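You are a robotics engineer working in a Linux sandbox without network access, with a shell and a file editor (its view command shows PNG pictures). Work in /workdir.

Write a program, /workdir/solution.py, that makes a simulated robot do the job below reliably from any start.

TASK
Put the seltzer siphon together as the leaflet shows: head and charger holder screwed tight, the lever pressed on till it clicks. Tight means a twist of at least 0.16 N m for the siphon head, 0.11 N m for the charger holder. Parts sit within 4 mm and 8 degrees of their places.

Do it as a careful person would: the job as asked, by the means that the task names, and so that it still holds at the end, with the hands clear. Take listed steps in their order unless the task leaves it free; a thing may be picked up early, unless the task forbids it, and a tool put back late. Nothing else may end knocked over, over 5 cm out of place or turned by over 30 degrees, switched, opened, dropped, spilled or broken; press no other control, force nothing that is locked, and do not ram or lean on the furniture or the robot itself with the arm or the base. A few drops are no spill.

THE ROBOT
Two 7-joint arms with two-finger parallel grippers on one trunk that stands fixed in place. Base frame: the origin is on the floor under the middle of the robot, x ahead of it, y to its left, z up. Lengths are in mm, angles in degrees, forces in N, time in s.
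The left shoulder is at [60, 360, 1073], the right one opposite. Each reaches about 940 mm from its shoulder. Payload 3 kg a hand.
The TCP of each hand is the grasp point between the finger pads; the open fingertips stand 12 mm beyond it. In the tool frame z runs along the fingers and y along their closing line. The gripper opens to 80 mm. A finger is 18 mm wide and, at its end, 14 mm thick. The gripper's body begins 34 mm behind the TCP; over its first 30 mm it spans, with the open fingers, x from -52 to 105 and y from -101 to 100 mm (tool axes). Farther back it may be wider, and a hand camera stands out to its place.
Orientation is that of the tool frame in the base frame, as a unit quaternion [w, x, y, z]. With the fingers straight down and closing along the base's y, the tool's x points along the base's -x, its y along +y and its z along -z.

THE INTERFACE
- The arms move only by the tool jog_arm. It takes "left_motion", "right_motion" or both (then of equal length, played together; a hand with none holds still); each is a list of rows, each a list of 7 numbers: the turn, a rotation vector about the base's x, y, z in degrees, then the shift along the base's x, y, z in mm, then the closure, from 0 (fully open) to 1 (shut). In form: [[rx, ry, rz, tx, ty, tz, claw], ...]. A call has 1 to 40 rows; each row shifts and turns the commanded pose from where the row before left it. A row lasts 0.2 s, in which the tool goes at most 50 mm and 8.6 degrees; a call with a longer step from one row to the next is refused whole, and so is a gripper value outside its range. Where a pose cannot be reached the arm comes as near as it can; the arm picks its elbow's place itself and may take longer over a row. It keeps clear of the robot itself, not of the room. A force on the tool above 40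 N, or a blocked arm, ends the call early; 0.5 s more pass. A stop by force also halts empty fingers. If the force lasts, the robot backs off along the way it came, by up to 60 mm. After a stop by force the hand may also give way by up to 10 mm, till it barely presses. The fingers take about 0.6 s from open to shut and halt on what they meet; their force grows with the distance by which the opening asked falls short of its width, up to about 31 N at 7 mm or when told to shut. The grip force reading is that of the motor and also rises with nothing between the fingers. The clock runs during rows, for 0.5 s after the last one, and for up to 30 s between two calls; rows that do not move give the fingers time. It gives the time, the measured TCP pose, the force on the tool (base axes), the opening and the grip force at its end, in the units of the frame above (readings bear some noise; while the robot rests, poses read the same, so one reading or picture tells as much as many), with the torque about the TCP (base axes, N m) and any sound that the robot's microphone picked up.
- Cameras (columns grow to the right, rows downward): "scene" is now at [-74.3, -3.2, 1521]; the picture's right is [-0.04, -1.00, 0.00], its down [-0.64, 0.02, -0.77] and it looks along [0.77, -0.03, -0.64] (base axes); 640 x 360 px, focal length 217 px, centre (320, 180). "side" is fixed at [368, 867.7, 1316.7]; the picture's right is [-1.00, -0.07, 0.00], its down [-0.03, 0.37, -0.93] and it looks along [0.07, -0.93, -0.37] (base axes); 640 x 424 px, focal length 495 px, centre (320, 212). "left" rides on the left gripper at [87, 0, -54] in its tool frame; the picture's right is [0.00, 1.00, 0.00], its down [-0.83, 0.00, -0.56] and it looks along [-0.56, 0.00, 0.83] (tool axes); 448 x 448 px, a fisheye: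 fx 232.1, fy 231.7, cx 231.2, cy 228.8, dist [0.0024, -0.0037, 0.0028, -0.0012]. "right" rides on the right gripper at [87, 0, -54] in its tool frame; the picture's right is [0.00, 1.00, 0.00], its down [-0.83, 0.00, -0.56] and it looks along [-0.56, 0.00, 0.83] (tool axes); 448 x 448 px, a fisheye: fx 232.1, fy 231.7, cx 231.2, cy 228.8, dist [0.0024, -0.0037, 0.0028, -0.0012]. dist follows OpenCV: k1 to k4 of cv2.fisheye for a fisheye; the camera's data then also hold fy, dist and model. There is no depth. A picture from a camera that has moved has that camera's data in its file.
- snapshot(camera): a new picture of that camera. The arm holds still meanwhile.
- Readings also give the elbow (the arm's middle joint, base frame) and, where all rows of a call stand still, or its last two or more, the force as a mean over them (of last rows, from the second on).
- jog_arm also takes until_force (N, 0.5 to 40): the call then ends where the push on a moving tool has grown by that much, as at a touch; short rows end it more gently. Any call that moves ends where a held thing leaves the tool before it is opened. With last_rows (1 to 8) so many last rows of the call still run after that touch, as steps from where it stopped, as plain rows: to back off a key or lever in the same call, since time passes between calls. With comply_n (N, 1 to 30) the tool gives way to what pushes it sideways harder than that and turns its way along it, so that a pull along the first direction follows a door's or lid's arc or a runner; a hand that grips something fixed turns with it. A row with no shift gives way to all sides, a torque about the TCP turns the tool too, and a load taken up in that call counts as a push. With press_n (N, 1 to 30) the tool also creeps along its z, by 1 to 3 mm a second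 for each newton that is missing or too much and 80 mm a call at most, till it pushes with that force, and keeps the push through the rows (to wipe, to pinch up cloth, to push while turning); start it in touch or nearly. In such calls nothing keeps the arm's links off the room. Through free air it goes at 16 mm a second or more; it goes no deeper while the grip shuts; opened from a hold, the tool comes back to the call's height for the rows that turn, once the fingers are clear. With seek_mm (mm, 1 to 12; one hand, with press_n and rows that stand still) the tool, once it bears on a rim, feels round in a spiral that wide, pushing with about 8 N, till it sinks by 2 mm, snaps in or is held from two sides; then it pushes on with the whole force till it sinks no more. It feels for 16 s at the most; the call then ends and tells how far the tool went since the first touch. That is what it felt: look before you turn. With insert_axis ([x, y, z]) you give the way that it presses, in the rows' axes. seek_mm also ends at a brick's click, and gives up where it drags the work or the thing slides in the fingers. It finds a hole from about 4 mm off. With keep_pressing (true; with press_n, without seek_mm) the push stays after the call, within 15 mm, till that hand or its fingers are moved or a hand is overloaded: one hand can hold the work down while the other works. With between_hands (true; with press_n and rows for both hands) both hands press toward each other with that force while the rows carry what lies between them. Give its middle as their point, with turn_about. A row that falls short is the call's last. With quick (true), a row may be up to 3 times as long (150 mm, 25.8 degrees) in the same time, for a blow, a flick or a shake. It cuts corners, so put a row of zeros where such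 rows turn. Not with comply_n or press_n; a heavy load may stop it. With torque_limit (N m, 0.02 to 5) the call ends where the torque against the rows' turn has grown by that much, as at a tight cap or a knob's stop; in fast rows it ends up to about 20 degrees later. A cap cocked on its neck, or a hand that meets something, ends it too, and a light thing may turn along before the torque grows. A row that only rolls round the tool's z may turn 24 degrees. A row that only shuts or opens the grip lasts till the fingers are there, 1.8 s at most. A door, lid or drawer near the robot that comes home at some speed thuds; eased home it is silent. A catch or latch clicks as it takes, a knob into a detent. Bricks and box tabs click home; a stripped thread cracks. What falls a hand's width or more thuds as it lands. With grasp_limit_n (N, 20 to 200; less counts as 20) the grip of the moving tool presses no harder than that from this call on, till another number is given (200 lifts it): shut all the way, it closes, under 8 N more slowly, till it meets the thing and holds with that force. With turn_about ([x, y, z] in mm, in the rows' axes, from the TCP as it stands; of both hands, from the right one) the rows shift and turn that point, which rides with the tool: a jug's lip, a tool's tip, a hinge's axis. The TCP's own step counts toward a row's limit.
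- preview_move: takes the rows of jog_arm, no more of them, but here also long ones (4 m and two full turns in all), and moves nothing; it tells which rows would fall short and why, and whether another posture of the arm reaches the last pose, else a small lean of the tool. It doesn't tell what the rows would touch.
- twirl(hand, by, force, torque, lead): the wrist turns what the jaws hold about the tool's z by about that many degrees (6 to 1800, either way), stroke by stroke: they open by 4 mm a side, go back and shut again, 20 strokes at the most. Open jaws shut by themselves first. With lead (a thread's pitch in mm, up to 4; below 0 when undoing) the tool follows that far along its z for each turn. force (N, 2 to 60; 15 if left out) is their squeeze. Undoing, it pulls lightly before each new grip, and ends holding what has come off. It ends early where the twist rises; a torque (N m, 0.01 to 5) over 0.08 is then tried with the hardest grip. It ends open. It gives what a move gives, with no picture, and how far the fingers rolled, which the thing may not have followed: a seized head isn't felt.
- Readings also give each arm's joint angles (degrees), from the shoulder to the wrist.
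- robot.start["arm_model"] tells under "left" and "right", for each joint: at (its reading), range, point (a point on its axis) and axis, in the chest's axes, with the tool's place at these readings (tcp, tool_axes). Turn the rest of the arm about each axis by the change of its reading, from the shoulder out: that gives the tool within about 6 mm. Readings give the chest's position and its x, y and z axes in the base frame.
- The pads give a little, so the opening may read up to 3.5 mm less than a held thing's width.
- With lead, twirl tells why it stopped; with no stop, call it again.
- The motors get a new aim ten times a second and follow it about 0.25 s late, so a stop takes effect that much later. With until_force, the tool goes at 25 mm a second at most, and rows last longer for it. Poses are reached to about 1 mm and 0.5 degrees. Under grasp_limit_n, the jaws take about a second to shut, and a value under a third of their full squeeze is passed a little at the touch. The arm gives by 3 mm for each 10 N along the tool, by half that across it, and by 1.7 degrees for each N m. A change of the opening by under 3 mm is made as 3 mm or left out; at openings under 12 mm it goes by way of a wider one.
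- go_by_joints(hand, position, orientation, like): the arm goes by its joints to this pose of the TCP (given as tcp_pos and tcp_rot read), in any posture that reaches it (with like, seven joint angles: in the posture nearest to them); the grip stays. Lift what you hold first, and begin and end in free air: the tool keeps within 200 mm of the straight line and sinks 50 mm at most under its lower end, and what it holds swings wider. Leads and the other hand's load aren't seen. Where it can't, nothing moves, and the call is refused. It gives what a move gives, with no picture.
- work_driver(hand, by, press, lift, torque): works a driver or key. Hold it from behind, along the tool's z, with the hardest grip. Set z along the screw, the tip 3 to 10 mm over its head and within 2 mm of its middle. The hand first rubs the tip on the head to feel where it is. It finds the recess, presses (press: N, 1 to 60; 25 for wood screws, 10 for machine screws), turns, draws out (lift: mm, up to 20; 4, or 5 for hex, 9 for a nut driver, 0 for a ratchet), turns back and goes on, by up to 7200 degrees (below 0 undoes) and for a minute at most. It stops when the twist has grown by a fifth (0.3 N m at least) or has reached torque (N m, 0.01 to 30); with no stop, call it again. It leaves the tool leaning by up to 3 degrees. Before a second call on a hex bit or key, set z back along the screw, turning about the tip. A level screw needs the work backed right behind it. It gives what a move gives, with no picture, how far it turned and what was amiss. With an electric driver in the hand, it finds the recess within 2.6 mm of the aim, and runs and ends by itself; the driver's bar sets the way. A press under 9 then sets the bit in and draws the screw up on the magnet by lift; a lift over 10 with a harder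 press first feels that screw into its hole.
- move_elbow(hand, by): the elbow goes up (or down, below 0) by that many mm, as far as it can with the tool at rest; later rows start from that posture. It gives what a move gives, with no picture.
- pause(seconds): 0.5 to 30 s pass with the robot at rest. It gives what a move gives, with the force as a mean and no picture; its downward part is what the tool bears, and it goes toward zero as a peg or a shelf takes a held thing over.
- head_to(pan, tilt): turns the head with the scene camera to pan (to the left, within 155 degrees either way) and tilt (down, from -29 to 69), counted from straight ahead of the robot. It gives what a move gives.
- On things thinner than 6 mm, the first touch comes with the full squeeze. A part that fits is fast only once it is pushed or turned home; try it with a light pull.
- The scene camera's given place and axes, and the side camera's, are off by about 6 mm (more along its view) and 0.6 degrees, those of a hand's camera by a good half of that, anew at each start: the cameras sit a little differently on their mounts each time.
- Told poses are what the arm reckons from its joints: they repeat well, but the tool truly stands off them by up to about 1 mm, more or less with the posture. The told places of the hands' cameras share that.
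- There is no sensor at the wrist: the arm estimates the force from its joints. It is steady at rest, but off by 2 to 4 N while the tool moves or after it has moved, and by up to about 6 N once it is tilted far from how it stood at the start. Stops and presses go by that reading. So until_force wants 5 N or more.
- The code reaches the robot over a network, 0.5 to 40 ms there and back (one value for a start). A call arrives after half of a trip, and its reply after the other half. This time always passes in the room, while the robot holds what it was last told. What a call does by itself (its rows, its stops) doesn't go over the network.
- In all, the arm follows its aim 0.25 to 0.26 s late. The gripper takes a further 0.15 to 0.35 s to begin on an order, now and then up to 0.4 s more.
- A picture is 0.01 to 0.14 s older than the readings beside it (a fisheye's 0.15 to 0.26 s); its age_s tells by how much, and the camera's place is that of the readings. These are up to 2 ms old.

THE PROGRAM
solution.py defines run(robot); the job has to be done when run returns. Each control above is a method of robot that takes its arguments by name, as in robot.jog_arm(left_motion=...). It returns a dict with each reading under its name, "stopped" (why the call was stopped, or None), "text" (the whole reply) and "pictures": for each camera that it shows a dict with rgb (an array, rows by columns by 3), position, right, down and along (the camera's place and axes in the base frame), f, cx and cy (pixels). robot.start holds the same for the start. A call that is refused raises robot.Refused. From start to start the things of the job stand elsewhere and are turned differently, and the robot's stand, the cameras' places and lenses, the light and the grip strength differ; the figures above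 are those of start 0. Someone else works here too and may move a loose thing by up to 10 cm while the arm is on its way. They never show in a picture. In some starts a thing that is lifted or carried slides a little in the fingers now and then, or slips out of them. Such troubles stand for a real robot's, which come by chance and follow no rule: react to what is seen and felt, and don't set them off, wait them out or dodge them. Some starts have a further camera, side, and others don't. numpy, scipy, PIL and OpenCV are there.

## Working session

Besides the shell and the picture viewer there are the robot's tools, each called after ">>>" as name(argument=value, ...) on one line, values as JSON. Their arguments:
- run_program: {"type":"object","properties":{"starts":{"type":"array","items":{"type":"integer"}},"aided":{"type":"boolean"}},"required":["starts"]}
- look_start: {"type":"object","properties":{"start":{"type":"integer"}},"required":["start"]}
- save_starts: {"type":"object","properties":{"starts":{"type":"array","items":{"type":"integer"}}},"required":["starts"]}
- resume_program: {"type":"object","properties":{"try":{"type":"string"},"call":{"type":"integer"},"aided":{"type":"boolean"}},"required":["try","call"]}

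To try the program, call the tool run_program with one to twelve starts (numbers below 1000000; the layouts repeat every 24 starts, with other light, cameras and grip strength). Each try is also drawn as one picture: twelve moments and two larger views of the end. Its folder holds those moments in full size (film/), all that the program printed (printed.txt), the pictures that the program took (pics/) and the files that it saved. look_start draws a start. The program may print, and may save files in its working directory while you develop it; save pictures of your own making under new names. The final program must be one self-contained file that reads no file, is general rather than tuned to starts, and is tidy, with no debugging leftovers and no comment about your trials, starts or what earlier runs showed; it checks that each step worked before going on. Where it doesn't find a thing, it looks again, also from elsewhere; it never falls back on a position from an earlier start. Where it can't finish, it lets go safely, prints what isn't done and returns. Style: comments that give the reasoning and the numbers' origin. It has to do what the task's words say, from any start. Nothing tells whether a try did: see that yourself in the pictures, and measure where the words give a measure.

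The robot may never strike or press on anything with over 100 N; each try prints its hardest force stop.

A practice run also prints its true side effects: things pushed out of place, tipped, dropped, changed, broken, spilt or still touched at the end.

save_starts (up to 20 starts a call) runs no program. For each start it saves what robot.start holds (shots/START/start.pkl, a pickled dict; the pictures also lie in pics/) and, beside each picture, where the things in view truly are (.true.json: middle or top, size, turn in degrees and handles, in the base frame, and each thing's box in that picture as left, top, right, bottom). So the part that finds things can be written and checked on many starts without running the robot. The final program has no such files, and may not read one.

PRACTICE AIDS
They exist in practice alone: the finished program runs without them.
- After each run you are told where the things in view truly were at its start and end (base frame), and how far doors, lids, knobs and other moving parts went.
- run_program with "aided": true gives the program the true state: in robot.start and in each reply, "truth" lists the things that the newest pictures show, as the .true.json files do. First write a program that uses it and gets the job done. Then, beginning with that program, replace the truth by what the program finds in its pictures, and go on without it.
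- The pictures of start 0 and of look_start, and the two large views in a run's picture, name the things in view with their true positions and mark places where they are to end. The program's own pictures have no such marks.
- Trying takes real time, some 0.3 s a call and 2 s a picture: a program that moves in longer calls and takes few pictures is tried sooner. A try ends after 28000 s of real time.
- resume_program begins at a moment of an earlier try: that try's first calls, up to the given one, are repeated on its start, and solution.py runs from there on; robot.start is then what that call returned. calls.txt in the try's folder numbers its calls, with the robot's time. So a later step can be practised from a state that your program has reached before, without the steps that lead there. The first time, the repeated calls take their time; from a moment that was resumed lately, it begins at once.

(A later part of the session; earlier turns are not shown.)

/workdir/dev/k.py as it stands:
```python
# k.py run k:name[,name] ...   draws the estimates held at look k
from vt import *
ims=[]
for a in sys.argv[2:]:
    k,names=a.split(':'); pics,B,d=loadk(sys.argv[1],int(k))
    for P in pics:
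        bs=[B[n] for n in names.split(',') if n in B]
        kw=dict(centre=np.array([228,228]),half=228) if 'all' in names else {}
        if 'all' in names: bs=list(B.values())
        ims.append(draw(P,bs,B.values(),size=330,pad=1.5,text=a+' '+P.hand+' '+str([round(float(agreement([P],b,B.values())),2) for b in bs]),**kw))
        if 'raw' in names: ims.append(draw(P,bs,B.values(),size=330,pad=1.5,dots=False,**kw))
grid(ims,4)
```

>>> run_program(starts=[105,106,107,109,110,111,112,113,114,115,116,117], aided=true)

```text
start 105: the program ran to its end; ended at 1114 s after 556 calls; force stops 1, the hardest at 40 N; side effects: none; picture: runs/034_start105/film.png
truly, at the start (base frame, mm): siphon body middle [613.0, 20.0, 819.0], turned 87.0 degrees; neck sleeve middle [884.0, 193.0, 779.0], turned -100.0 degrees; red seal middle [685.0, 70.0, 752.0], turned -87.0 degrees; riser tube middle [875.0, 138.0, 825.0], turned -100.0 degrees; soda charger middle [735.0, -68.0, 762.0], turned -179.0 degrees; siphon head middle [765.0, -149.0, 762.0], turned 96.0 degrees; siphon lever middle [681.0, -40.0, 738.0], turned 75.0 degrees; charger holder middle [646.0, -170.0, 746.0], turned -37.0 degrees; gold-rimmed coupe middle [735.0, 355.0, 774.0], turned -90.0 degrees; gold-rimmed coupe middle [635.0, 450.0, 774.0], turned -90.0 degrees; drying peg middle [685.0, 70.0, 743.0], turned -87.0 degrees; gold-rimmed coupe middle [735.0, 450.0, 774.0], turned -90.0 degrees
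truly, at the end (base frame, mm): siphon body middle [640.0, -20.0, 819.0], turned 167.0 degrees; neck sleeve middle [640.0, -20.0, 883.0], turned -73.0 degrees; red seal middle [640.0, -19.0, 915.0], turned -73.0 degrees; riser tube middle [640.0, -20.0, 846.0], turned 52.0 degrees; soda charger middle [629.0, -57.0, 950.0], turned -77.0 degrees; siphon head middle [617.0, -27.0, 928.0], turned 163.0 degrees; siphon lever middle [660.0, -25.0, 959.0], turned 164.0 degrees; charger holder middle [628.0, -57.0, 962.0], turned -117.0 degrees; gold-rimmed coupe middle [635.0, 450.0, 774.0], turned -90.0 degrees; gold-rimmed coupe middle [635.0, 545.0, 774.0], turned -90.0 degrees; gold-rimmed coupe middle [735.0, 355.0, 774.0], turned -90.0 degrees; gold-rimmed coupe middle [735.0, 450.0, 774.0], turned -90.0 degrees; gold-rimmed coupe middle [735.0, 545.0, 774.0], turned -90.0 degrees; dark shelf ring middle [660.0, -600.0, 747.0], turned -90.0 degrees; shelf rest middle [660.0, -600.0, 736.0], turned -90.0 degrees
tube: no free way for the left hand
tube: the tube is nowhere to be seen
lever: the right hand didn't arrive: stopped in row 11 (right hand): the held thing left the tool; the commanded pose is now the measured one
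The siphon is put together.

start 106: the program ran to its end; ended at 478 s after 242 calls; force stops 0; side effects: none; picture: runs/034_start106/film.png
truly, at the start (base frame, mm): siphon body middle [792.0, -173.0, 819.0], turned -55.0 degrees; neck sleeve middle [897.0, 142.0, 779.0], turned -87.0 degrees; red seal middle [670.0, 16.0, 752.0], turned -50.0 degrees; riser tube middle [899.0, 87.0, 825.0], turned -87.0 degrees; soda charger middle [806.0, -94.0, 762.0], turned -158.0 degrees; siphon head middle [760.0, -408.0, 762.0], turned 163.0 degrees; siphon lever middle [747.0, -70.0, 738.0], turned -109.0 degrees; charger holder middle [655.0, -269.0, 746.0], turned -66.0 degrees; gold-rimmed coupe middle [785.0, 305.0, 774.0], turned -90.0 degrees; gold-rimmed coupe middle [685.0, 400.0, 774.0], turned -90.0 degrees; gold-rimmed coupe middle [785.0, 400.0, 774.0], turned -90.0 degrees; drying peg middle [670.0, 16.0, 743.0], turned -50.0 degrees; gold-rimmed coupe middle [685.0, 495.0, 774.0], turned -90.0 degrees
truly, at the end (base frame, mm): siphon body middle [650.0, 101.0, 819.0], turned 36.0 degrees; neck sleeve middle [650.0, 101.0, 882.0], turned -54.0 degrees; red seal middle [651.0, 104.0, 914.0], turned -103.0 degrees; riser tube middle [652.0, 104.0, 846.0], turned -97.0 degrees; soda charger middle [806.0, -94.0, 762.0], turned -158.0 degrees; siphon head middle [760.0, -408.0, 762.0], turned 163.0 degrees; siphon lever middle [747.0, -70.0, 738.0], turned -109.0 degrees; charger holder middle [655.0, -269.0, 746.0], turned -66.0 degrees; gold-rimmed coupe middle [685.0, 400.0, 774.0], turned -90.0 degrees; gold-rimmed coupe middle [685.0, 495.0, 774.0], turned -90.0 degrees; gold-rimmed coupe middle [785.0, 400.0, 774.0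], turned -90.0 degrees; gold-rimmed coupe middle [785.0, 495.0, 774.0], turned -90.0 degrees; gold-rimmed coupe middle [785.0, 305.0, 774.0], turned -90.0 degrees
tube: the tube doesn't sit in its place
tube: the fingers didn't close on the tube as they should
tube: the fingers didn't close on the tube as they should
tube: the fingers didn't close on the tube as they should
tube: the fingers didn't close on the tube as they should
Not done: push the riser tube in; set the head on; screw the head tight; press the lever on; put the charger in; set the holder on; screw the holder tight; see that all sits in its place

start 107: the program ran to its end; ended at 714 s after 358 calls; force stops 0; side effects: none; picture: runs/034_start107/film.png
truly, at the start (base frame, mm): siphon body middle [773.0, -188.0, 819.0], turned -16.0 degrees; neck sleeve middle [771.0, 63.0, 779.0], turned -87.0 degrees; red seal middle [631.0, -161.0, 752.0], turned -117.0 degrees; riser tube middle [774.0, 8.0, 825.0], turned -87.0 degrees; soda charger middle [830.0, -269.0, 762.0], turned -20.0 degrees; siphon head middle [709.0, -462.0, 762.0], turned -144.0 degrees; siphon lever middle [630.0, -330.0, 738.0], turned -164.0 degrees; charger holder middle [725.0, -305.0, 746.0], turned 148.0 degrees; drying peg middle [631.0, -161.0, 743.0], turned -117.0 degrees; drying block middle [774.0, 8.0, 750.0], turned -87.0 degrees; gold-rimmed coupe middle [735.0, 255.0, 774.0], turned -90.0 degrees; gold-rimmed coupe middle [635.0, 350.0, 774.0], turned -90.0 degrees
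truly, at the end (base frame, mm): siphon body middle [657.0, -24.0, 819.0], turned 73.0 degrees; neck sleeve middle [657.0, -24.0, 882.0], turned -171.0 degrees; red seal middle [657.0, -23.0, 914.0], turned -28.0 degrees; riser tube middle [658.0, -22.0, 846.0], turned 111.0 degrees; siphon head middle [681.0, -20.0, 928.0], turned -26.0 degrees; siphon lever middle [638.0, -15.0, 959.0], turned -25.0 degrees; charger holder middle [674.0, 12.0, 962.0], turned -125.0 degrees; gold-rimmed coupe middle [635.0, 445.0, 774.0], turned -90.0 degrees; gold-rimmed coupe middle [635.0, 350.0, 774.0], turned -90.0 degrees; gold-rimmed coupe middle [735.0, 445.0, 774.0], turned -90.0 degrees; gold-rimmed coupe middle [735.0, 350.0, 774.0], turned -90.0 degrees; gold-rimmed coupe middle [735.0, 255.0, 774.0], turned -90.0 degrees; drying peg middle [631.0, -161.0, 743.0], turned -117.0 degrees
The siphon is put together.

start 109: the program ran to its end; ended at 665 s after 321 calls; force stops 0; side effects: none; picture: runs/034_start109/film.png
truly, at the start (base frame, mm): siphon body middle [807.0, -132.0, 819.0], turned 164.0 degrees; neck sleeve middle [772.0, 200.0, 779.0], turned -89.0 degrees; red seal middle [596.0, -9.0, 752.0], turned -90.0 degrees; riser tube middle [773.0, 145.0, 825.0], turned -89.0 degrees; soda charger middle [707.0, 149.0, 762.0], turned 46.0 degrees; siphon head middle [641.0, -222.0, 762.0], turned 84.0 degrees; siphon lever middle [776.0, -19.0, 738.0], turned 143.0 degrees; charger holder middle [770.0, -231.0, 746.0], turned 134.0 degrees; gold-rimmed coupe middle [735.0, 355.0, 774.0], turned -90.0 degrees; gold-rimmed coupe middle [635.0, 450.0, 774.0], turned -90.0 degrees; gold-rimmed coupe middle [735.0, 450.0, 774.0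], turned -90.0 degrees; drying peg middle [596.0, -9.0, 743.0], turned -90.0 degrees; drying block middle [773.0, 145.0, 750.0], turned -89.0 degrees
truly, at the end (base frame, mm): siphon body middle [619.0, -121.0, 819.0], turned -153.0 degrees; neck sleeve middle [620.0, -120.0, 882.0], turned 147.0 degrees; red seal middle [619.0, -120.0, 914.0], turned -63.0 degrees; riser tube middle [619.0, -121.0, 846.0], turned 50.0 degrees; soda charger middle [707.0, 149.0, 762.0], turned 46.0 degrees; siphon head middle [643.0, -119.0, 928.0], turned -31.0 degrees; siphon lever middle [593.0, -81.0, 738.0], turned 18.0 degrees; charger holder middle [770.0, -231.0, 746.0], turned 134.0 degrees; gold-rimmed coupe middle [635.0, 450.0, 774.0], turned -90.0 degrees; gold-rimmed coupe middle [635.0, 545.0, 774.0], turned -90.0 degrees; gold-rimmed coupe middle [735.0, 355.0, 774.0], turned -90.0 degrees; gold-rimmed coupe middle [735.0, 450.0, 774.0], turned -90.0 degrees; gold-rimmed coupe middle [735.0, 545.0, 774.0], turned -90.0 degrees; dark shelf ring middle [660.0, -600.0, 747.0], turned -90.0 degrees; shelf rest middle [660.0, -600.0, 736.0], turned -90.0 degrees
lever: the lever doesn't sit in its place
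lever: no hand can put the lever on
lever: no hand can put the lever on
lever: no hand can put the lever on
lever: no hand can put the lever on
Not done: press the lever on; put the charger in; set the holder on; screw the holder tight; see that all sits in its place

start 110: the program ran to its end; ended at 471 s after 224 calls; force stops 0; side effects: none; picture: runs/034_start110/film.png
truly, at the start (base frame, mm): siphon body middle [621.0, 118.0, 819.0], turned 99.0 degrees; neck sleeve middle [797.0, 295.0, 779.0], turned -76.0 degrees; red seal middle [778.0, 106.0, 752.0], turned -79.0 degrees; riser tube middle [811.0, 241.0, 825.0], turned -76.0 degrees; soda charger middle [815.0, 7.0, 762.0], turned 176.0 degrees; siphon head middle [798.0, -132.0, 762.0], turned -14.0 degrees; siphon lever middle [644.0, -54.0, 738.0], turned 97.0 degrees; charger holder middle [679.0, 36.0, 746.0], turned -29.0 degrees
truly, at the end (base frame, mm): siphon body middle [599.0, -142.0, 819.0], turned 145.0 degrees; neck sleeve middle [599.0, -142.0, 882.0], turned -125.0 degrees; red seal middle [601.0, -142.0, 914.0], turned 160.0 degrees; riser tube middle [601.0, -143.0, 846.0], turned 66.0 degrees; soda charger middle [815.0, 7.0, 762.0], turned 176.0 degrees; siphon head middle [689.0, -286.0, 748.0], turned -82.0 degrees; siphon lever middle [644.0, -54.0, 738.0], turned 97.0 degrees; charger holder middle [679.0, 36.0, 746.0], turned -29.0 degrees; gold-rimmed coupe middle [635.0, 550.0, 774.0], turned -90.0 degrees; dark shelf ring middle [660.0, -500.0, 747.0], turned -90.0 degrees; gold-rimmed coupe middle [735.0, 455.0, 774.0], turned -90.0 degrees; shelf rest middle [660.0, -500.0, 736.0], turned -90.0 degrees; gold-rimmed coupe middle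 [735.0, 550.0, 774.0], turned -90.0 degrees; gold-rimmed coupe middle [635.0, 645.0, 774.0], turned -90.0 degrees
head: the right hand didn't arrive: stopped in row 4 (right hand): the held thing left the tool; the commanded pose is now the measured one
head: the right hand didn't arrive: stopped in row 7 (right hand): the held thing left the tool; the commanded pose is now the measured one
head: the part has slipped out of the fingers
head: the head isn't where it was
head: the head isn't where it was
Not done: set the head on; screw the head tight; press the lever on; put the charger in; set the holder on; screw the holder tight; see that all sits in its place

start 111: the program ran to its end; ended at 587 s after 270 calls; force stops 0; side effects: none; picture: runs/034_start111/film.png
truly, at the start (base frame, mm): siphon body middle [609.0, 29.0, 819.0], turned 158.0 degrees; neck sleeve middle [829.0, 264.0, 779.0], turned -110.0 degrees; red seal middle [688.0, 117.0, 752.0], turned -123.0 degrees; riser tube middle [810.0, 213.0, 825.0], turned -110.0 degrees; soda charger middle [741.0, -28.0, 762.0], turned 37.0 degrees; siphon head middle [666.0, -334.0, 762.0], turned 151.0 degrees; siphon lever middle [626.0, -127.0, 738.0], turned 175.0 degrees; charger holder middle [827.0, 41.0, 746.0], turned 137.0 degrees; drying peg middle [688.0, 117.0, 743.0], turned -123.0 degrees; drying block middle [810.0, 213.0, 750.0], turned -110.0 degrees; gold-rimmed coupe middle [735.0, 455.0, 774.0], turned -90.0 degrees; gold-rimmed coupe middle [635.0, 550.0, 774.0], turned -90.0 degrees
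truly, at the end (base frame, mm): siphon body middle [615.0, 2.0, 819.0], turned -111.0 degrees; neck sleeve middle [616.0, 1.0, 882.0], turned -82.0 degrees; red seal middle [616.0, 2.0, 914.0], turned -167.0 degrees; riser tube middle [617.0, 2.0, 846.0], turned 46.0 degrees; soda charger middle [741.0, -28.0, 762.0], turned 37.0 degrees; siphon head middle [744.0, 67.0, 753.0], turned 147.0 degrees; siphon lever middle [626.0, -127.0, 738.0], turned 175.0 degrees; charger holder middle [871.0, 115.0, 746.0], turned -179.0 degrees; gold-rimmed coupe middle [635.0, 550.0, 774.0], turned -90.0 degrees; dark shelf ring middle [660.0, -500.0, 747.0], turned -90.0 degrees; gold-rimmed coupe middle [735.0, 455.0, 774.0], turned -90.0 degrees; shelf rest middle [660.0, -500.0, 736.0], turned -90.0 degrees; gold-rimmed coupe middle [735.0, 550.0, 774.0], turned -90.0 degrees; gold-rimmed coupe middle [635.0, 645.0, 774.0], turned -90.0 degrees
head: the right hand didn't arrive: stopped in row 21 (right hand): the held thing left the tool; the commanded pose is now the measured one
head: the part has slipped out of the fingers
head: no hand can put the head on
head: no hand can put the head on
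head: no hand can put the head on
Not done: set the head on; screw the head tight; press the lever on; put the charger in; set the holder on; screw the holder tight; see that all sits in its place

start 112: the program ran to its end; ended at 696 s after 347 calls; force stops 0; side effects: none; picture: runs/034_start112/film.png
truly, at the start (base frame, mm): siphon body middle [781.0, -71.0, 819.0], turned 165.0 degrees; neck sleeve middle [796.0, 211.0, 779.0], turned -79.0 degrees; red seal middle [678.0, 145.0, 752.0], turned -96.0 degrees; riser tube middle [807.0, 157.0, 825.0], turned -79.0 degrees; soda charger middle [581.0, 72.0, 762.0], turned -16.0 degrees; siphon head middle [660.0, -35.0, 762.0], turned 110.0 degrees; siphon lever middle [648.0, -269.0, 738.0], turned -58.0 degrees; charger holder middle [875.0, -104.0, 746.0], turned -174.0 degrees; drying peg middle [678.0, 145.0, 743.0], turned -96.0 degrees
truly, at the end (base frame, mm): siphon body middle [721.0, 41.0, 819.0], turned -104.0 degrees; neck sleeve middle [722.0, 41.0, 882.0], turned 155.0 degrees; red seal middle [720.0, 40.0, 914.0], turned 80.0 degrees; riser tube middle [720.0, 40.0, 846.0], turned -130.0 degrees; soda charger middle [683.0, 51.0, 950.0], turned -25.0 degrees; siphon head middle [713.0, 63.0, 928.0], turned 75.0 degrees; siphon lever middle [716.0, 21.0, 959.0], turned 75.0 degrees; charger holder middle [683.0, 51.0, 962.0], turned 180.0 degrees; gold-rimmed coupe middle [635.0, 500.0, 774.0], turned -90.0 degrees; gold-rimmed coupe middle [735.0, 405.0, 774.0], turned -90.0 degrees; gold-rimmed coupe middle [635.0, 595.0, 774.0], turned -90.0 degrees; gold-rimmed coupe middle [735.0, 500.0, 774.0], turned -90.0 degrees; dark shelf ring middle [660.0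, -550.0, 747.0], turned -90.0 degrees; shelf rest middle [660.0, -550.0, 736.0], turned -90.0 degrees; gold-rimmed coupe middle [735.0, 595.0, 774.0], turned -90.0 degrees
The siphon is put together.

start 113: the program ran to its end; ended at 712 s after 359 calls; force stops 0; side effects: none; picture: runs/034_start113/film.png
truly, at the start (base frame, mm): siphon body middle [721.0, -7.0, 819.0], turned -86.0 degrees; neck sleeve middle [825.0, -32.0, 779.0], turned -87.0 degrees; red seal middle [672.0, -161.0, 752.0], turned -73.0 degrees; riser tube middle [828.0, -87.0, 825.0], turned -87.0 degrees; soda charger middle [806.0, 62.0, 762.0], turned 103.0 degrees; siphon head middle [800.0, -602.0, 762.0], turned -127.0 degrees; siphon lever middle [766.0, -170.0, 738.0], turned -83.0 degrees; charger holder middle [752.0, -266.0, 746.0], turned -102.0 degrees; gold-rimmed coupe middle [735.0, 155.0, 774.0], turned -90.0 degrees; gold-rimmed coupe middle [635.0, 250.0, 774.0], turned -90.0 degrees; gold-rimmed coupe middle [735.0, 250.0, 774.0], turned -90.0 degrees; gold-rimmed coupe middle [635.0, 345.0, 774.0], turned -90.0 degrees; gold-rimmed coupe middle [735.0, 345.0, 774.0], turned -90.0 degrees; gold-rimmed coupe middle [835.0, 250.0, 774.0], turned -90.0 degrees; gold-rimmed coupe middle [835.0, 345.0, 774.0], turned -90.0 degrees; drying peg middle [672.0, -161.0, 743.0], turned -73.0 degrees
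truly, at the end (base frame, mm): siphon body middle [616.0, -63.0, 819.0], turned 1.0 degrees; neck sleeve middle [617.0, -63.0, 882.0], turned -109.0 degrees; red seal middle [616.0, -63.0, 914.0], turned 157.0 degrees; riser tube middle [617.0, -62.0, 846.0], turned -82.0 degrees; siphon head middle [593.0, -65.0, 928.0], turned 150.0 degrees; siphon lever middle [634.0, -74.0, 959.0], turned 149.0 degrees; charger holder middle [596.0, -97.0, 962.0], turned -137.0 degrees; gold-rimmed coupe middle [635.0, 345.0, 774.0], turned -90.0 degrees; gold-rimmed coupe middle [635.0, 250.0, 774.0], turned -90.0 degrees; gold-rimmed coupe middle [735.0, 345.0, 774.0], turned -90.0 degrees; gold-rimmed coupe middle [735.0, 250.0, 774.0], turned -90.0 degrees
The siphon is put together.

start 114: the program ran to its end; ended at 723 s after 353 calls; force stops 0; side effects: ss seal on the floor; picture: runs/034_start114/film.png
truly, at the start (base frame, mm): siphon body middle [658.0, 66.0, 819.0], turned 74.0 degrees; neck sleeve middle [812.0, 189.0, 779.0], turned -80.0 degrees; red seal middle [738.0, 145.0, 752.0], turned -104.0 degrees; riser tube middle [822.0, 135.0, 825.0], turned -80.0 degrees; soda charger middle [775.0, 17.0, 762.0], turned -93.0 degrees; siphon head middle [697.0, -264.0, 762.0], turned 176.0 degrees; siphon lever middle [730.0, -132.0, 738.0], turned -171.0 degrees; charger holder middle [809.0, -60.0, 746.0], turned 70.0 degrees; drying peg middle [738.0, 145.0, 743.0], turned -104.0 degrees
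truly, at the end (base frame, mm): siphon body middle [601.0, 17.0, 819.0], turned 164.0 degrees; neck sleeve middle [601.0, 16.0, 882.0], turned -169.0 degrees; red seal middle [67.0, -529.0, 17.0], turned 77.0 degrees; riser tube middle [822.0, 135.0, 825.0], turned -80.0 degrees; soda charger middle [775.0, 17.0, 762.0], turned -93.0 degrees; siphon head middle [697.0, -264.0, 762.0], turned 176.0 degrees; siphon lever middle [730.0, -132.0, 738.0], turned -171.0 degrees; charger holder middle [809.0, -60.0, 746.0], turned 70.0 degrees; gold-rimmed coupe middle [635.0, 550.0, 774.0], turned -90.0 degrees; dark shelf ring middle [660.0, -500.0, 747.0], turned -90.0 degrees; gold-rimmed coupe middle [735.0, 455.0, 774.0], turned -90.0 degrees; shelf rest middle [660.0, -500.0, 736.0], turned -90.0 degrees; gold-rimmed coupe middle [735.0, 550.0, 774.0], turned -90.0 degrees; gold-rimmed coupe middle [635.0, 645.0, 774.0], turned -90.0 degrees
seal: the left hand didn't arrive: stopped in row 37 (left hand): the held thing left the tool; the commanded pose is now the measured one
seal: the seal is nowhere to be seen
seal: the seal is nowhere to be seen
seal: the seal is nowhere to be seen
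seal: the seal is nowhere to be seen
Not done: lay the seal on; push the riser tube in; set the head on; screw the head tight; press the lever on; put the charger in; set the holder on; screw the holder tight; see that all sits in its place

start 115: the program ran to its end; ended at 447 s after 227 calls; force stops 0; side effects: none; picture: runs/034_start115/film.png
truly, at the start (base frame, mm): siphon body middle [766.0, -73.0, 819.0], turned -71.0 degrees; neck sleeve middle [825.0, 164.0, 779.0], turned -95.0 degrees; red seal middle [683.0, 36.0, 752.0], turned -65.0 degrees; riser tube middle [821.0, 109.0, 825.0], turned -95.0 degrees; soda charger middle [756.0, 0.0, 762.0], turned -44.0 degrees; siphon head middle [783.0, -221.0, 762.0], turned -50.0 degrees; siphon lever middle [586.0, -20.0, 738.0], turned -65.0 degrees; charger holder middle [877.0, -224.0, 746.0], turned -104.0 degrees; dark shelf ring middle [660.0, -500.0, 747.0], turned -90.0 degrees; shelf rest middle [660.0, -500.0, 736.0], turned -90.0 degrees; pale shelf ring middle [840.0, -500.0, 747.0], turned -90.0 degrees; drying peg middle [683.0, 36.0, 743.0], turned -65.0 degrees; gold-rimmed coupe middle [735.0, 455.0, 774.0], turned -90.0 degrees
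truly, at the end (base frame, mm): siphon body middle [595.0, 142.0, 819.0], turned 17.0 degrees; neck sleeve middle [594.0, 141.0, 882.0], turned -72.0 degrees; red seal middle [592.0, 140.0, 915.0], turned -8.0 degrees; riser tube middle [591.0, 140.0, 874.0], turned 37.0 degrees; soda charger middle [756.0, 0.0, 762.0], turned -44.0 degrees; siphon head middle [783.0, -221.0, 762.0], turned -50.0 degrees; siphon lever middle [586.0, -20.0, 738.0], turned -65.0 degrees; charger holder middle [877.0, -224.0, 746.0], turned -104.0 degrees; gold-rimmed coupe middle [635.0, 550.0, 774.0], turned -90.0 degrees; dark shelf ring middle [660.0, -500.0, 747.0], turned -90.0 degrees; gold-rimmed coupe middle [735.0, 455.0, 774.0], turned -90.0 degrees; shelf rest middle [660.0, -500.0, 736.0], turned -90.0 degrees; gold-rimmed coupe middle [735.0, 550.0, 774.0], turned -90.0 degrees; gold-rimmed coupe middle [635.0, 645.0, 774.0], turned -90.0 degrees
tube: no free way for the left hand
tube: no free way for the left hand
tube: no free way for the left hand
tube: no free way for the left hand
tube: no free way for the left hand
Not done: push the riser tube in; set the head on; screw the head tight; press the lever on; put the charger in; set the holder on; screw the holder tight; see that all sits in its place

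start 116: the program ran to its end; ended at 899 s after 434 calls; force stops 0; side effects: none; picture: runs/034_start116/film.png
truly, at the start (base frame, mm): siphon body middle [655.0, 142.0, 819.0], turned 11.0 degrees; neck sleeve middle [811.0, 208.0, 779.0], turned -89.0 degrees; red seal middle [652.0, -35.0, 752.0], turned -119.0 degrees; riser tube middle [812.0, 153.0, 825.0], turned -89.0 degrees; soda charger middle [737.0, -158.0, 762.0], turned -101.0 degrees; siphon head middle [808.0, -130.0, 762.0], turned 91.0 degrees; siphon lever middle [746.0, -367.0, 738.0], turned -90.0 degrees; charger holder middle [840.0, -378.0, 746.0], turned -142.0 degrees; drying peg middle [652.0, -35.0, 743.0], turned -119.0 degrees; gold-rimmed coupe middle [735.0, 355.0, 774.0], turned -90.0 degrees; drying block middle [812.0, 153.0, 750.0], turned -89.0 degrees; gold-rimmed coupe middle [635.0, 450.0, 774.0], turned -90.0 degrees
truly, at the end (base frame, mm): siphon body middle [601.0, 80.0, 819.0], turned 55.0 degrees; neck sleeve middle [600.0, 80.0, 882.0], turned -159.0 degrees; red seal middle [600.0, 80.0, 914.0], turned -50.0 degrees; riser tube middle [601.0, 79.0, 846.0], turned -9.0 degrees; soda charger middle [562.0, 90.0, 950.0], turned -11.0 degrees; siphon head middle [591.0, 102.0, 928.0], turned 77.0 degrees; siphon lever middle [596.0, 60.0, 959.0], turned 78.0 degrees; charger holder middle [562.0, 89.0, 962.0], turned -68.0 degrees; gold-rimmed coupe middle [635.0, 450.0, 774.0], turned -90.0 degrees; gold-rimmed coupe middle [635.0, 545.0, 774.0], turned -90.0 degrees; gold-rimmed coupe middle [735.0, 355.0, 774.0], turned -90.0 degrees; gold-rimmed coupe middle [735.0, 450.0, 774.0], turned -90.0 degrees; gold-rimmed coupe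 middle [735.0, 545.0, 774.0], turned -90.0 degrees; dark shelf ring middle [660.0, -600.0, 747.0], turned -90.0 degrees; shelf rest middle [660.0, -600.0, 736.0], turned -90.0 degrees
lever: the lever isn't where it was
The siphon is put together.

start 117: the program ran to its end; ended at 1253 s after 594 calls; force stops 0; side effects: none; picture: runs/034_start117/film.png
truly, at the start (base frame, mm): siphon body middle [742.0, -104.0, 819.0], turned -11.0 degrees; neck sleeve middle [766.0, 318.0, 779.0], turned -90.0 degrees; red seal middle [692.0, 141.0, 752.0], turned -107.0 degrees; riser tube middle [766.0, 262.0, 825.0], turned -90.0 degrees; soda charger middle [628.0, -56.0, 762.0], turned -16.0 degrees; siphon head middle [655.0, 38.0, 762.0], turned -125.0 degrees; siphon lever middle [822.0, 54.0, 738.0], turned 28.0 degrees; charger holder middle [798.0, -213.0, 746.0], turned 145.0 degrees; drying block middle [766.0, 263.0, 750.0], turned -90.0 degrees; drying peg middle [692.0, 141.0, 743.0], turned -107.0 degrees; gold-rimmed coupe middle [735.0, 455.0, 774.0], turned -90.0 degrees; dark shelf ring middle [660.0, -500.0, 747.0], turned -90.0 degrees; shelf rest middle [660.0, -500.0, 736.0], turned -90.0 degrees
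truly, at the end (base frame, mm): siphon body middle [715.0, -66.0, 819.0], turned 78.0 degrees; neck sleeve middle [715.0, -67.0, 882.0], turned 0.0 degrees; red seal middle [715.0, -65.0, 914.0], turned -173.0 degrees; riser tube middle [716.0, -65.0, 846.0], turned 2.0 degrees; soda charger middle [678.0, -53.0, 950.0], turned -37.0 degrees; siphon head middle [709.0, -44.0, 928.0], turned 71.0 degrees; siphon lever middle [709.0, -86.0, 959.0], turned 72.0 degrees; charger holder middle [678.0, -53.0, 962.0], turned 126.0 degrees; gold-rimmed coupe middle [635.0, 550.0, 774.0], turned -90.0 degrees; dark shelf ring middle [660.0, -500.0, 747.0], turned -90.0 degrees; gold-rimmed coupe middle [735.0, 455.0, 774.0], turned -90.0 degrees; shelf rest middle [660.0, -500.0, 736.0], turned -90.0 degrees; gold-rimmed coupe middle [735.0, 550.0, 774.0], turned -90.0 degrees; gold-rimmed coupe middle [635.0, 645.0, 774.0], turned -90.0 degrees
tube: no free way for the left hand
tube: the tube is nowhere to be seen
tube: no hand can put the tube on
lever: the right hand didn't arrive: stopped in row 8 (right hand): the held thing left the tool; the commanded pose is now the measured one
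The siphon is put together.
```

```bash
cd /workdir/dev; python3 sum.py 034 | cut -c1-1700
```

```text
start105 |bot:r v |sle:l v30.4 |sea:r v1.3 |tub:l v31.6 <c106 no free way for the left hand> MISSING ['tube']  insp(tub [-1.6 -2.2 -5.6] t0 0.54) <c178 the tube is nowhere to be seen> MISSING ['tube']  insp(tub [-0.5  0.3 -3.5] t0 0.50) !c256(l stopped in row 18 (left hand): the force on the tool passed its limit at 40 N (the readings are from after the F [1.3, -1.1, 4.3]) v |hea:r slid(k79 -3 -3 -13 -2 1 2) v6.7 737[-0.03,0.1,0.66,-0.1] |lev:r !c357(r stopped in row 11 (right hand): the held thing left the tool; the commanded pose is now the measured one F [-0.1, 0.2, -0.3]) <c357 the right hand didn't arrive: stopped in row 11 (right hand): the held thing left the tool; the commanded pose is now the measured one> |lev:r v-1.6 |cha:r slid(k113 -0 0 -14 -0 -0 0) v0.4 |hol:r v3.5 |bot:r v907.0 722[0.52,0.64,0.98,0.49] t1114 real 1470 cpu 86
start106 |bot:r v |sle:l v30.1 |sea:r v-0.1 |tub:l v31.4 v insp(tub [ 1.9  3.  -0.8] t1 0.82) <c113 the tube doesn't sit in its place> |tub:r <c143 the fingers didn't close on the tube as they should> |tub:r <c175 the fingers didn't close on the tube as they should> |tub:r <c207 the fingers didn't close on the tube as they should> |tub:r <c239 the fingers didn't close on the tube as they should> <c242 done: push the riser tube in; set the head on; screw the head tight; press the lever on; put the charger in; set the holder on; screw the holder tight; see that all sits in its place> t478 real 454 cpu 46
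start107 |bot:r v |sle:l v29.6 |sea:r v2.2 |tub:r v32.6 v |hea:r slid(k28 -4 -4 1 -7 7 1) v7.7 727[0.42,0.6,0.79,0.3] |lev:r v-0.7 |cha:r v-0.2 |hol:r v3.4 729[-0.08,0.16,0.27,0.15,0.13,0.05,0.0,-0.3] 736[-0.29,-0.09,-0.02,0.06,0.26,-0.24] t714 real 1136 cpu 44
start109 |bot:r v |sle:l v30.2 |sea:l v1.2 |tub:l v35.8 v |hea:r v7.1 728[-0.35,-0.01,0.34,-0.23] conf(k37 lever 0.52) |lev:l slid(k41 -3 -0 0 0 -4 -3) v-1.6 !c224(l None thud F [-0.2, -3.0, -1.5]) v insp(lev [ 0.7 -1.9 -0.8] t2 0.02) <c231 the lever doesn't sit in its place> <c255 no hand can put the lever on> <c277 no hand can put the lever on> <c299 no hand can put the lever on> <c321 no hand can put the lever on> <c321 done: press the lever on; put the charger in; set the holder on; screw the holder tight; see that all sits in its place> t665 real 849 cpu 87
start110 |bot:l v |sle:l v30.1 |sea:l v0.8 |tub:l v36.0 v |hea:r !c125(r stopped in row 4 (right hand): the held thing left the tool; the commanded pose is now the measured one F [-0.8, 1.2, -0.7]) <c125 the right hand didn't arrive: stopped in row 4 (right hand): the held thing left the tool; the commanded pose is now the measured one> |hea:r !c158(r stopped in row 7 (right hand): the held thing left the tool; the commanded pose is now the measured one F [-0.6, 1.1, 0.5]) <c158 the right hand didn't arrive: stopped in row 7 (right hand): the held thing left the tool; the commanded pose is now the measured one> <c172 the part has slipped out of the fingers> conf(k50 head 0.06) |hea:r <c199 the head isn't where it was> conf(k59 head 0.25) |hea:r <c223 the head isn't where it was> <c224 done: set the head on; screw the head tight; press the lever on; put the charger in; set the holder on; screw the holder tight; see that all sits in its place> t471 real 437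 cpu 50
start111 |bot:r v |sle:l v29.6 |sea:l v1.7 |tub:l v31.8 v |hea:r !c124(r stopped in row 21 (right hand): the held thing left the tool; the commanded pose is now the measured one thud F [0.1, 1.3, -1.1]) <c124 the right hand didn't arrive: stopped in row 21 (right hand): the held thing left the tool; the commanded pose is now the measured one> <c138 the part has slipped out of the fingers> <c184 no hand can put the head on> <c227 no hand can put the head on> <c270 no hand can put the head on> <c270 done: set the head on; screw the head tight; press the lever on; put the charger in; set the holder on; screw the holder tight; see that all sits in its place> t586 real 551 cpu 102
start112 |bot:r v |sle:l v30.4 |sea:l v-0.0 |tub:l v37.7 v |hea:r v6.9 716[-0.17,0.14,0.67,-0.22] |lev:r v-0.7 |cha:l v0.0 |hol:r v4.0 756[-0.17,0.01,0.05,0.45,-0.14] t696 real 1160 cpu 43
start113 |bot:r v |sle:l v29.5 |sea:r v0.2 |tub:r v31.2 v |hea:r slid(k28 -1 -1 2 -4 3 1) v7.0 728[-0.03,0.28,0.71,-0.04] |lev:r v-0.7 |cha:l v0.1 insp(cha [ 0.  -1.2 -2.7] t1 0.81) |hol:r v4.4 conf(k56 holder 0.53) 711[0.03,0.2,0.24,0.2,0.17,0.2,0.17,0.0] 729[0.05,0.23,0.46,0.02] t712 real 1150 cpu 42
start114 |bot:r v |sle:l v30.3 insp(sle [-0.2 -0.4 -2.1] t1 0.86) |sea:l !c70(l stopped in row 37 (left hand): the held thing left the tool; the commanded pose is now the measured one thud F [1.2, 0.7, -0.1]) <c70 the left hand didn't arrive: stopped in row 37 (left hand): the held thing left the tool; the commanded pose is now the measured one> !c71(l None thud, thud F [1.1, 0.6, -0.4]) !c72(l None thud F [0.8, -0.1, -0.6]) MISSING ['seal']  insp(sea [-3.4  0.8 -4.2] t0 0.00) <c141 the seal is nowhere to be seen> MISSING ['seal']  insp(sea [-5.6  1.  -3.5] t0 0.00) <c211 the seal is nowhere to be seen> MISSING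 ['seal']  insp(sea [-4.9  1.2 -3.7] t0 0.00) <c281 the seal is nowhere to be seen> MISSING ['seal']  insp(sea [-5.1  1.  -3.7] t0 0.00) <c351 the seal is nowhere to be seen> <c353 done: lay the seal on; push the riser tube in; set the head on; screw the head tight; press the lever on; put the charger in; set the holder on; screw the holder tight; see that all sits in its place> t723 real 550 cpu 62
start115 |bot:r v |sle:l slid(k13 -6 -6 0 -0 -0 0) v30.2 |sea:r v1.8 |tub:l v31.8 <c109 no free way for the left hand> <c138 no free way for the left hand> <c166 no free way for the left hand> <c195 no free way for the left hand> <c224 no free way for the left hand> <c227 done: push the riser tube in; set the head on; screw the head tight; press the lever on; put the charger in; set the holder on; screw the holder tight; see that all sits in its place> t447 real 411 cpu 45
start116 |bot:l v |sle:l v29.1 |sea:r v1.0 |tub:l v35.3 v |hea:r v6.4 719[-0.16,0.31,-0.1] conf(k37 lever 0.00) |lev:r <c200 the lever isn't where it was> |lev:r v |lev:r v-1.1 |cha:r v-0.2 |hol:r v |hol:r v3.5 734[-0.16,0.34,-0.04] t899 real 1282 cpu 74
start117 |bot:r v |sle:l v30.4 |sea:l v1.3 |tub:l v31.9 <c110 no free way for the left hand> MISSING ['tube']  insp(tub [-1.   0.8 -5.6] t0 0.51) <c180 the tube is nowhere to be seen> <c225 no hand can put the tube on> MISSING ['tube']  insp(tub [-0.7  0.7 -2.7] t0 0.36) v |hea:r v7.4 719[0.21,0.71,0.21] |lev:l v |lev:r !c413(r stopped in row 8 (right hand): the held thing left the tool; the commanded pose is now the measured one F [1.3, 0.1, 1.0]) <c413 the right hand didn't arrive: stopped in row 8 (right hand): the held thing left the tool; the commanded pose is now the measured one> |lev:r v-2.1 |cha:l v-0.6 |hol:r v |hol:l v3.4 725[-0.18,0.04,0.32,-0.15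] t1253 real 1562 cpu 126
```

```bash
cd /workdir/runs; grep -A4 "take sleeve" 034_start115/log.txt | cut -c1-230; echo; grep -A12 "take head" 034_start110/log.txt | cut -c1-260 | head -24; echo; grep -A8 "take head" 034_start111/log.txt | cut -c1-260; echo;  grep -A12 "take lever" 034_start109/log.txt | cut -c1-260
```

```text
c45 t103 take sleeve left cost 1.8 at [817.8 169.5 793.4 -49.9   0.  -24.1] op 24.1 38.6
c50 t116  sight k13 bottle err[ 0.7 -1.6 -0.2] | sleeve err[ 0.6 -0.9 -0.6] lean 0.2/1 slid [-6.2 -6.4  0.  -0.1 -0.   0.3] [0.9, 0.71, 0.84]
c53 t117  sight k14 bottle err[-0.5 -2.1 -0.2] | sleeve err[ 0.6 -1.1 -0.7] lean 0.2/1 slid [-6.1 -6.3  0.1 -0.2 -0.   0.3] [0.9, 0.84, 0.84]
c57 t120  sight k15 bottle err[ 0.9 -1.7 -0.2] | sleeve err[ 1.3 -1.  -0.9] lean 0.7/1 slid [-6.2 -6.5  0.  -0.1 -0.2  0.1] [0.89, 0.88, 0.88]
c59 t125  sank [np.float64(30.2)] at [586.6 145.1 926.9 -26.   -0.2 -24. ] op 24.1

c123 t246 take head right cost 0.4 at [ 777.  -143.6  763.8  -62.3    0.    -0. ] op 46.0 39.5
c125 t247    ! r stopped in row 4 (right hand): the held thing left the tool; the commanded pose is now the measured one  F [-0.8, 1.2, -0.7] 
c125 t249 PRINT head: the right hand didn't arrive: stopped in row 4 (right hand): the held thing left the tool; the commanded pose is now the measured one
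c149 t297 survey k35 missing [] edge 538.0 strangers 22955 bottle err[-0.7 -0.5 -0.2]; rack@[811.6 240.6 730. ]; seal err[-1.  -0.9  0.5]; peg@[777.5 105.3 730. ]; tube err[-1.   0.1 -0.2]; sleeve err[-0.7 -0.5  0.5]; holder err[ 0.3  0.3 -0.4] lean 90.0/90; c
c151 t310  confirm k36 r head err[ 2.1 -0.9 -1. ] dyaw -0.7 [0.74]
c154 t314  confirm k37 r head err[ 0.7 -0.5 -1. ] dyaw -0.2 [0.78]
c156 t316 take head right cost 0.6 at [ 782.4 -150.5  764.5   41.     0.2    0.3] op 46.0 39.7
c158 t317    ! r stopped in row 7 (right hand): the held thing left the tool; the commanded pose is now the measured one  F [-0.6, 1.1, 0.5] 
c158 t319 PRINT head: the right hand didn't arrive: stopped in row 7 (right hand): the held thing left the tool; the commanded pose is now the measured one
c171 t349 survey k41 missing [] edge 538.0 strangers 8711 bottle err[-1.4 -1.9 -0.2]; rack@[811.6 240.  730. ]; seal err[-1.7 -2.2  0.5]; peg@[777.5 105.3 730. ]; tube err[-1.7 -1.2 -0.2]; sleeve err[-1.4 -1.9  0.5]; holder err[-0.1 -0.2 -0.4] lean 90.0/90; ch
c172 t358 PRINT head: the part has slipped out of the fingers
c197 t406 survey k49 missing [] edge 538.0 strangers 22258 bottle err[-0.9 -0.5 -0.2]; rack@[811.6 240.5 730. ]; seal err[-1.2 -0.9  0.5]; peg@[777.5 105.3 730. ]; tube err[-1.2  0.1 -0.2]; sleeve err[-0.9 -0.5  0.5]; holder err[-0.   0.3 -0.4] lean 90.0/90; c
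c199 t419  confirm k50 r head err[-2.5 27.4 13. ] dyaw 166.7 lean 0.0/151 [0.06]
c199 t419 take head right cost 7.5 at [ 698.5 -278.8  819.9  131.4    0.2   12.3] op 67.8 0.0
c199 t419 PRINT head: the head isn't where it was
c221 t463 survey k58 missing [] edge 538.0 strangers 22304 bottle err[-0.8 -0.4 -0.2]; rack@[811.5 240.6 730. ]; seal err[-1.1 -0.8  0.5]; peg@[777.5 105.3 730. ]; tube err[-1.1  0.2 -0.2]; sleeve err[-0.8 -0.4  0.5]; holder err[-0.   0.5 -0.4] lean 90.0/90; c
c223 t468  confirm k59 r head err[-2.8 26.3 13. ] dyaw 168.7 lean 0.0/151 [0.25]
c223 t468 take head right cost 4.1 at [ 699.5 -278.6  820.4  -46.4   -0.2   -0.3] op 67.8 0.0
c223 t468 PRINT head: the head isn't where it was
c224 t471 PRINT Not done: set the head on; screw the head tight; press the lever on; put the charger in; set the holder on; screw the holder tight; see that all sits in its place
c224 t471 final {'bottle': ([599.0, -142.0, 819.0], 145.0, 0), 'sleeve': ([599.0, -142.0, 882.0], -125.0, 0), 'seal': ([601.0, -142.0, 914.0], 160.0, 0), 'tube': ([601.0, -143.0, 846.0], 66.0, 0), 'charger': ([815.0, 7.0, 762.0], 176.0, 0), 'head': ([689.0, -2
c224 t471 end; real 437 cpu 50

c122 t238 take head right cost 0.4 at [ 687.6 -332.4  763.6  -76.6    0.3    0.1] op 46.1 43.9
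c124 t239    ! r stopped in row 21 (right hand): the held thing left the tool; the commanded pose is now the measured one thud F [0.1, 1.3, -1.1] 
c124 t244 PRINT head: the right hand didn't arrive: stopped in row 21 (right hand): the held thing left the tool; the commanded pose is now the measured one
c136 t271 survey k31 missing [] edge 538.0 strangers 9053 bottle err[-1.   1.2 -0.2]; rack@[810.9 213.9 730. ]; seal err[-1.9  0.8  0.5]; peg@[687.8 120.6 730. ]; tube err[-2.9  0.8 -0.2]; sleeve err[-2.   2.2  0.5]; head err[-246.5 -491.4  334.7] dyaw 80.1 le
c138 t283 PRINT head: the part has slipped out of the fingers
c184 t381 survey k47 missing [] edge 534.0 strangers 16818 bottle err[-0.3  2.1 -0.2]; rack@[810.5 213.7 730. ]; seal err[-1.1  1.7  0.5]; peg@[687.8 120.6 730. ]; tube err[-2.1  1.7 -0.2]; sleeve err[-1.3  3.1  0.5]; holder err[ 0.6  0.  -0.4] lean 90.0/90; c
c184 t381 PRINT head: no hand can put the head on
c227 t484 survey k63 missing [] edge 534.0 strangers 16687 bottle err[-0.2  1.9 -0.2]; rack@[810.4 213.6 730. ]; seal err[-1.   1.5  0.5]; peg@[687.8 120.6 730. ]; tube err[-2.   1.5 -0.2]; sleeve err[-1.2  2.9  0.5]; holder err[ 0.7 -0.1 -0.4] lean 90.0/90; c
c227 t484 PRINT head: no hand can put the head on

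c208 t412 take lever left cost 3.9 at [ 758.4   -6.7  745.4 -217.    -0.    -0. ] op 18.1 28.9
c214 t433  sight k39 head err[-0.6 -1.5  0.3] dyaw 0.2 | lever err[-0.4 -1.7 -0.1] dyaw -0.4 lean 1.0/0 slid [-0.1 -0.1 -1.1  0.   0.9 -0.3] [0.96, 0.72, 0.71, 0.7, 0.66, 0.6, 0.58]
c218 t436  sight k40 head err[-0.1 -0.9  0.3] dyaw 0.4 | lever err[-2.9  1.   0.4] dyaw 0.2 lean 3.5/4 slid [-3.1 -0.1  0.2 -0.  -2.4 -3.2] [0.97, 0.59, 0.72, 0.61, 0.7, 0.47, 0.63]
c221 t438  sight k41 head err[-0.6 -0.9  0.3] dyaw 0.2 | lever err[-3.5  0.3  0.9] dyaw 0.1 lean 1.2/1 slid [-2.9 -0.1  0.5  0.  -3.6 -3.4] [0.97, 0.84, 0.84]
c223 t439    ! l stopped in row 21 (left hand): the force on the tool changed by as much as was asked; the commanded pose now l  F [0.3, -3.3, -1.2] 
c223 t444  sank [np.float64(-1.6)] at [ 625.3 -125.5  962.8  -27.4   -0.5    2.8] op 18.1
c224 t444    ! l None thud F [-0.2, -3.0, -1.5] 
c227 t454  sank [] at [ 619.8 -123.2  973.1  -20.1    0.2   -0.7] op 0.0
c231 t457  sight k42 head err[-0.2 -1.   0.3] dyaw -0.3 |  [0.97]
c231 t457  inspect lever err[  8.9 -31.4 219.7] dyaw -50.8 False off [ 0.7 -1.9 -0.8] turn 1.5 [0.02]
c231 t457 PRINT lever: the lever doesn't sit in its place
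c255 t504 survey k50 missing [] edge 538.0 strangers 19156 bottle err[-0.6 -0.4 -0.2]; rack@[772.4 144.5 730. ]; peg@[595.9 -11.1 730. ]; head err[-1.1 -0.2  0.3] dyaw -0.2; holder err[-0.3 -1.8 -0.4] lean 90.0/90; charger err[-0.4 -0.6  0.4]; lever err[-0.5 -
c255 t504 PRINT lever: no hand can put the lever on
```

```bash
cd /workdir/runs; for c in 123 124 125 126 127 157 158 159 160; do grep "^$c " 034_start110/reads.txt | grep -oE "^[0-9]+ [a-z_]+|time [0-9.]+|right_tcp_pos [^]]*]|right_opening [-0-9.]+|right_grip_force [-0-9.]+" | tr '\n' ' '; echo; done; echo; for c in 123 124 125 126 127; do grep "^$c " 034_start111/reads.txt | grep -oE "^[0-9]+ [a-z_]+|time [0-9.]+|right_tcp_pos [^]]*]|right_opening [-0-9.]+|right_grip_force [-0-9.]+" | tr '\n' ' '; echo; done; cat ../dev/k2.py
```

```text
123 jog_arm time 246.2 right_tcp_pos [776.1, -142.4, 763.6] right_opening 46.0 right_grip_force 39.5 
124 jog_arm time 247.1 right_tcp_pos [776.5, -142.6, 778.5] right_opening 46.0 right_grip_force 40.4 
125 jog_arm time 248.8 right_tcp_pos [776.2, -142.4, 821.1] right_opening 0.0 right_grip_force 26.9 
126 jog_arm time 250.5 right_tcp_pos [776.4, -142.3, 821.6] right_opening 68.0 right_grip_force 0.1 
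127 jog_arm time 252.0 right_tcp_pos [775.6, -142.6, 866.2] right_opening 68.0 right_grip_force 0.0 
157 jog_arm time 316.8 right_tcp_pos [781.5, -149.2, 778.3] right_opening 46.0 right_grip_force 40.1 
158 jog_arm time 319.1 right_tcp_pos [781.9, -149.7, 859.7] right_opening 35.9 right_grip_force 0.0 
159 jog_arm time 328.0 right_tcp_pos [522.6, -396.2, 1078.9] right_opening 0.0 right_grip_force 27.4 
160 jog_arm time 328.9 right_tcp_pos [500.3, -397.7, 1089.9] right_opening 0.0 right_grip_force 27.2 

123 jog_arm time 239.1 right_tcp_pos [689.1, -332.4, 778.2] right_opening 46.0 right_grip_force 43.7 
124 jog_arm time 244.2 right_tcp_pos [683.0, -303.2, 994.7] right_opening 19.3 right_grip_force 0.1 
125 jog_arm time 251.0 right_tcp_pos [501.1, -400.5, 1090.4] right_opening 0.0 right_grip_force 34.0 
126 jog_arm time 252.1 right_tcp_pos [501.4, -400.7, 1090.5] right_opening 0.0 right_grip_force 34.3 
127 jog_arm time 255.1 right_tcp_pos [501.4, -401.0, 1090.7] right_opening 0.0 right_grip_force 33.9 
# k2.py run:k:name[,name|all|raw] ...   like k.py but over several runs
from vt import *
ims=[]
for a in sys.argv[1:]:
    run,k,names=a.split(':'); pics,B,d=loadk(run.replace('s','_start'),int(k))
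    for P in pics:
        bs=[B[n] for n in names.split(',') if n in B]
        kw=dict(centre=np.array([228,228]),half=228) if 'all' in names else {}
        ims.append(draw(P,bs or list(B.values()),B.values(),size=300,pad=1.5,text=a+' '+P.hand[0]+' '+str([round(float(agreement([P],b,B.values())),2) for b in bs]),**kw))
        if 'raw' in names: ims.append(draw(P,bs or list(B.values()),B.values(),size=300,pad=1.5,dots=False,**kw))
grid(ims,4)
```

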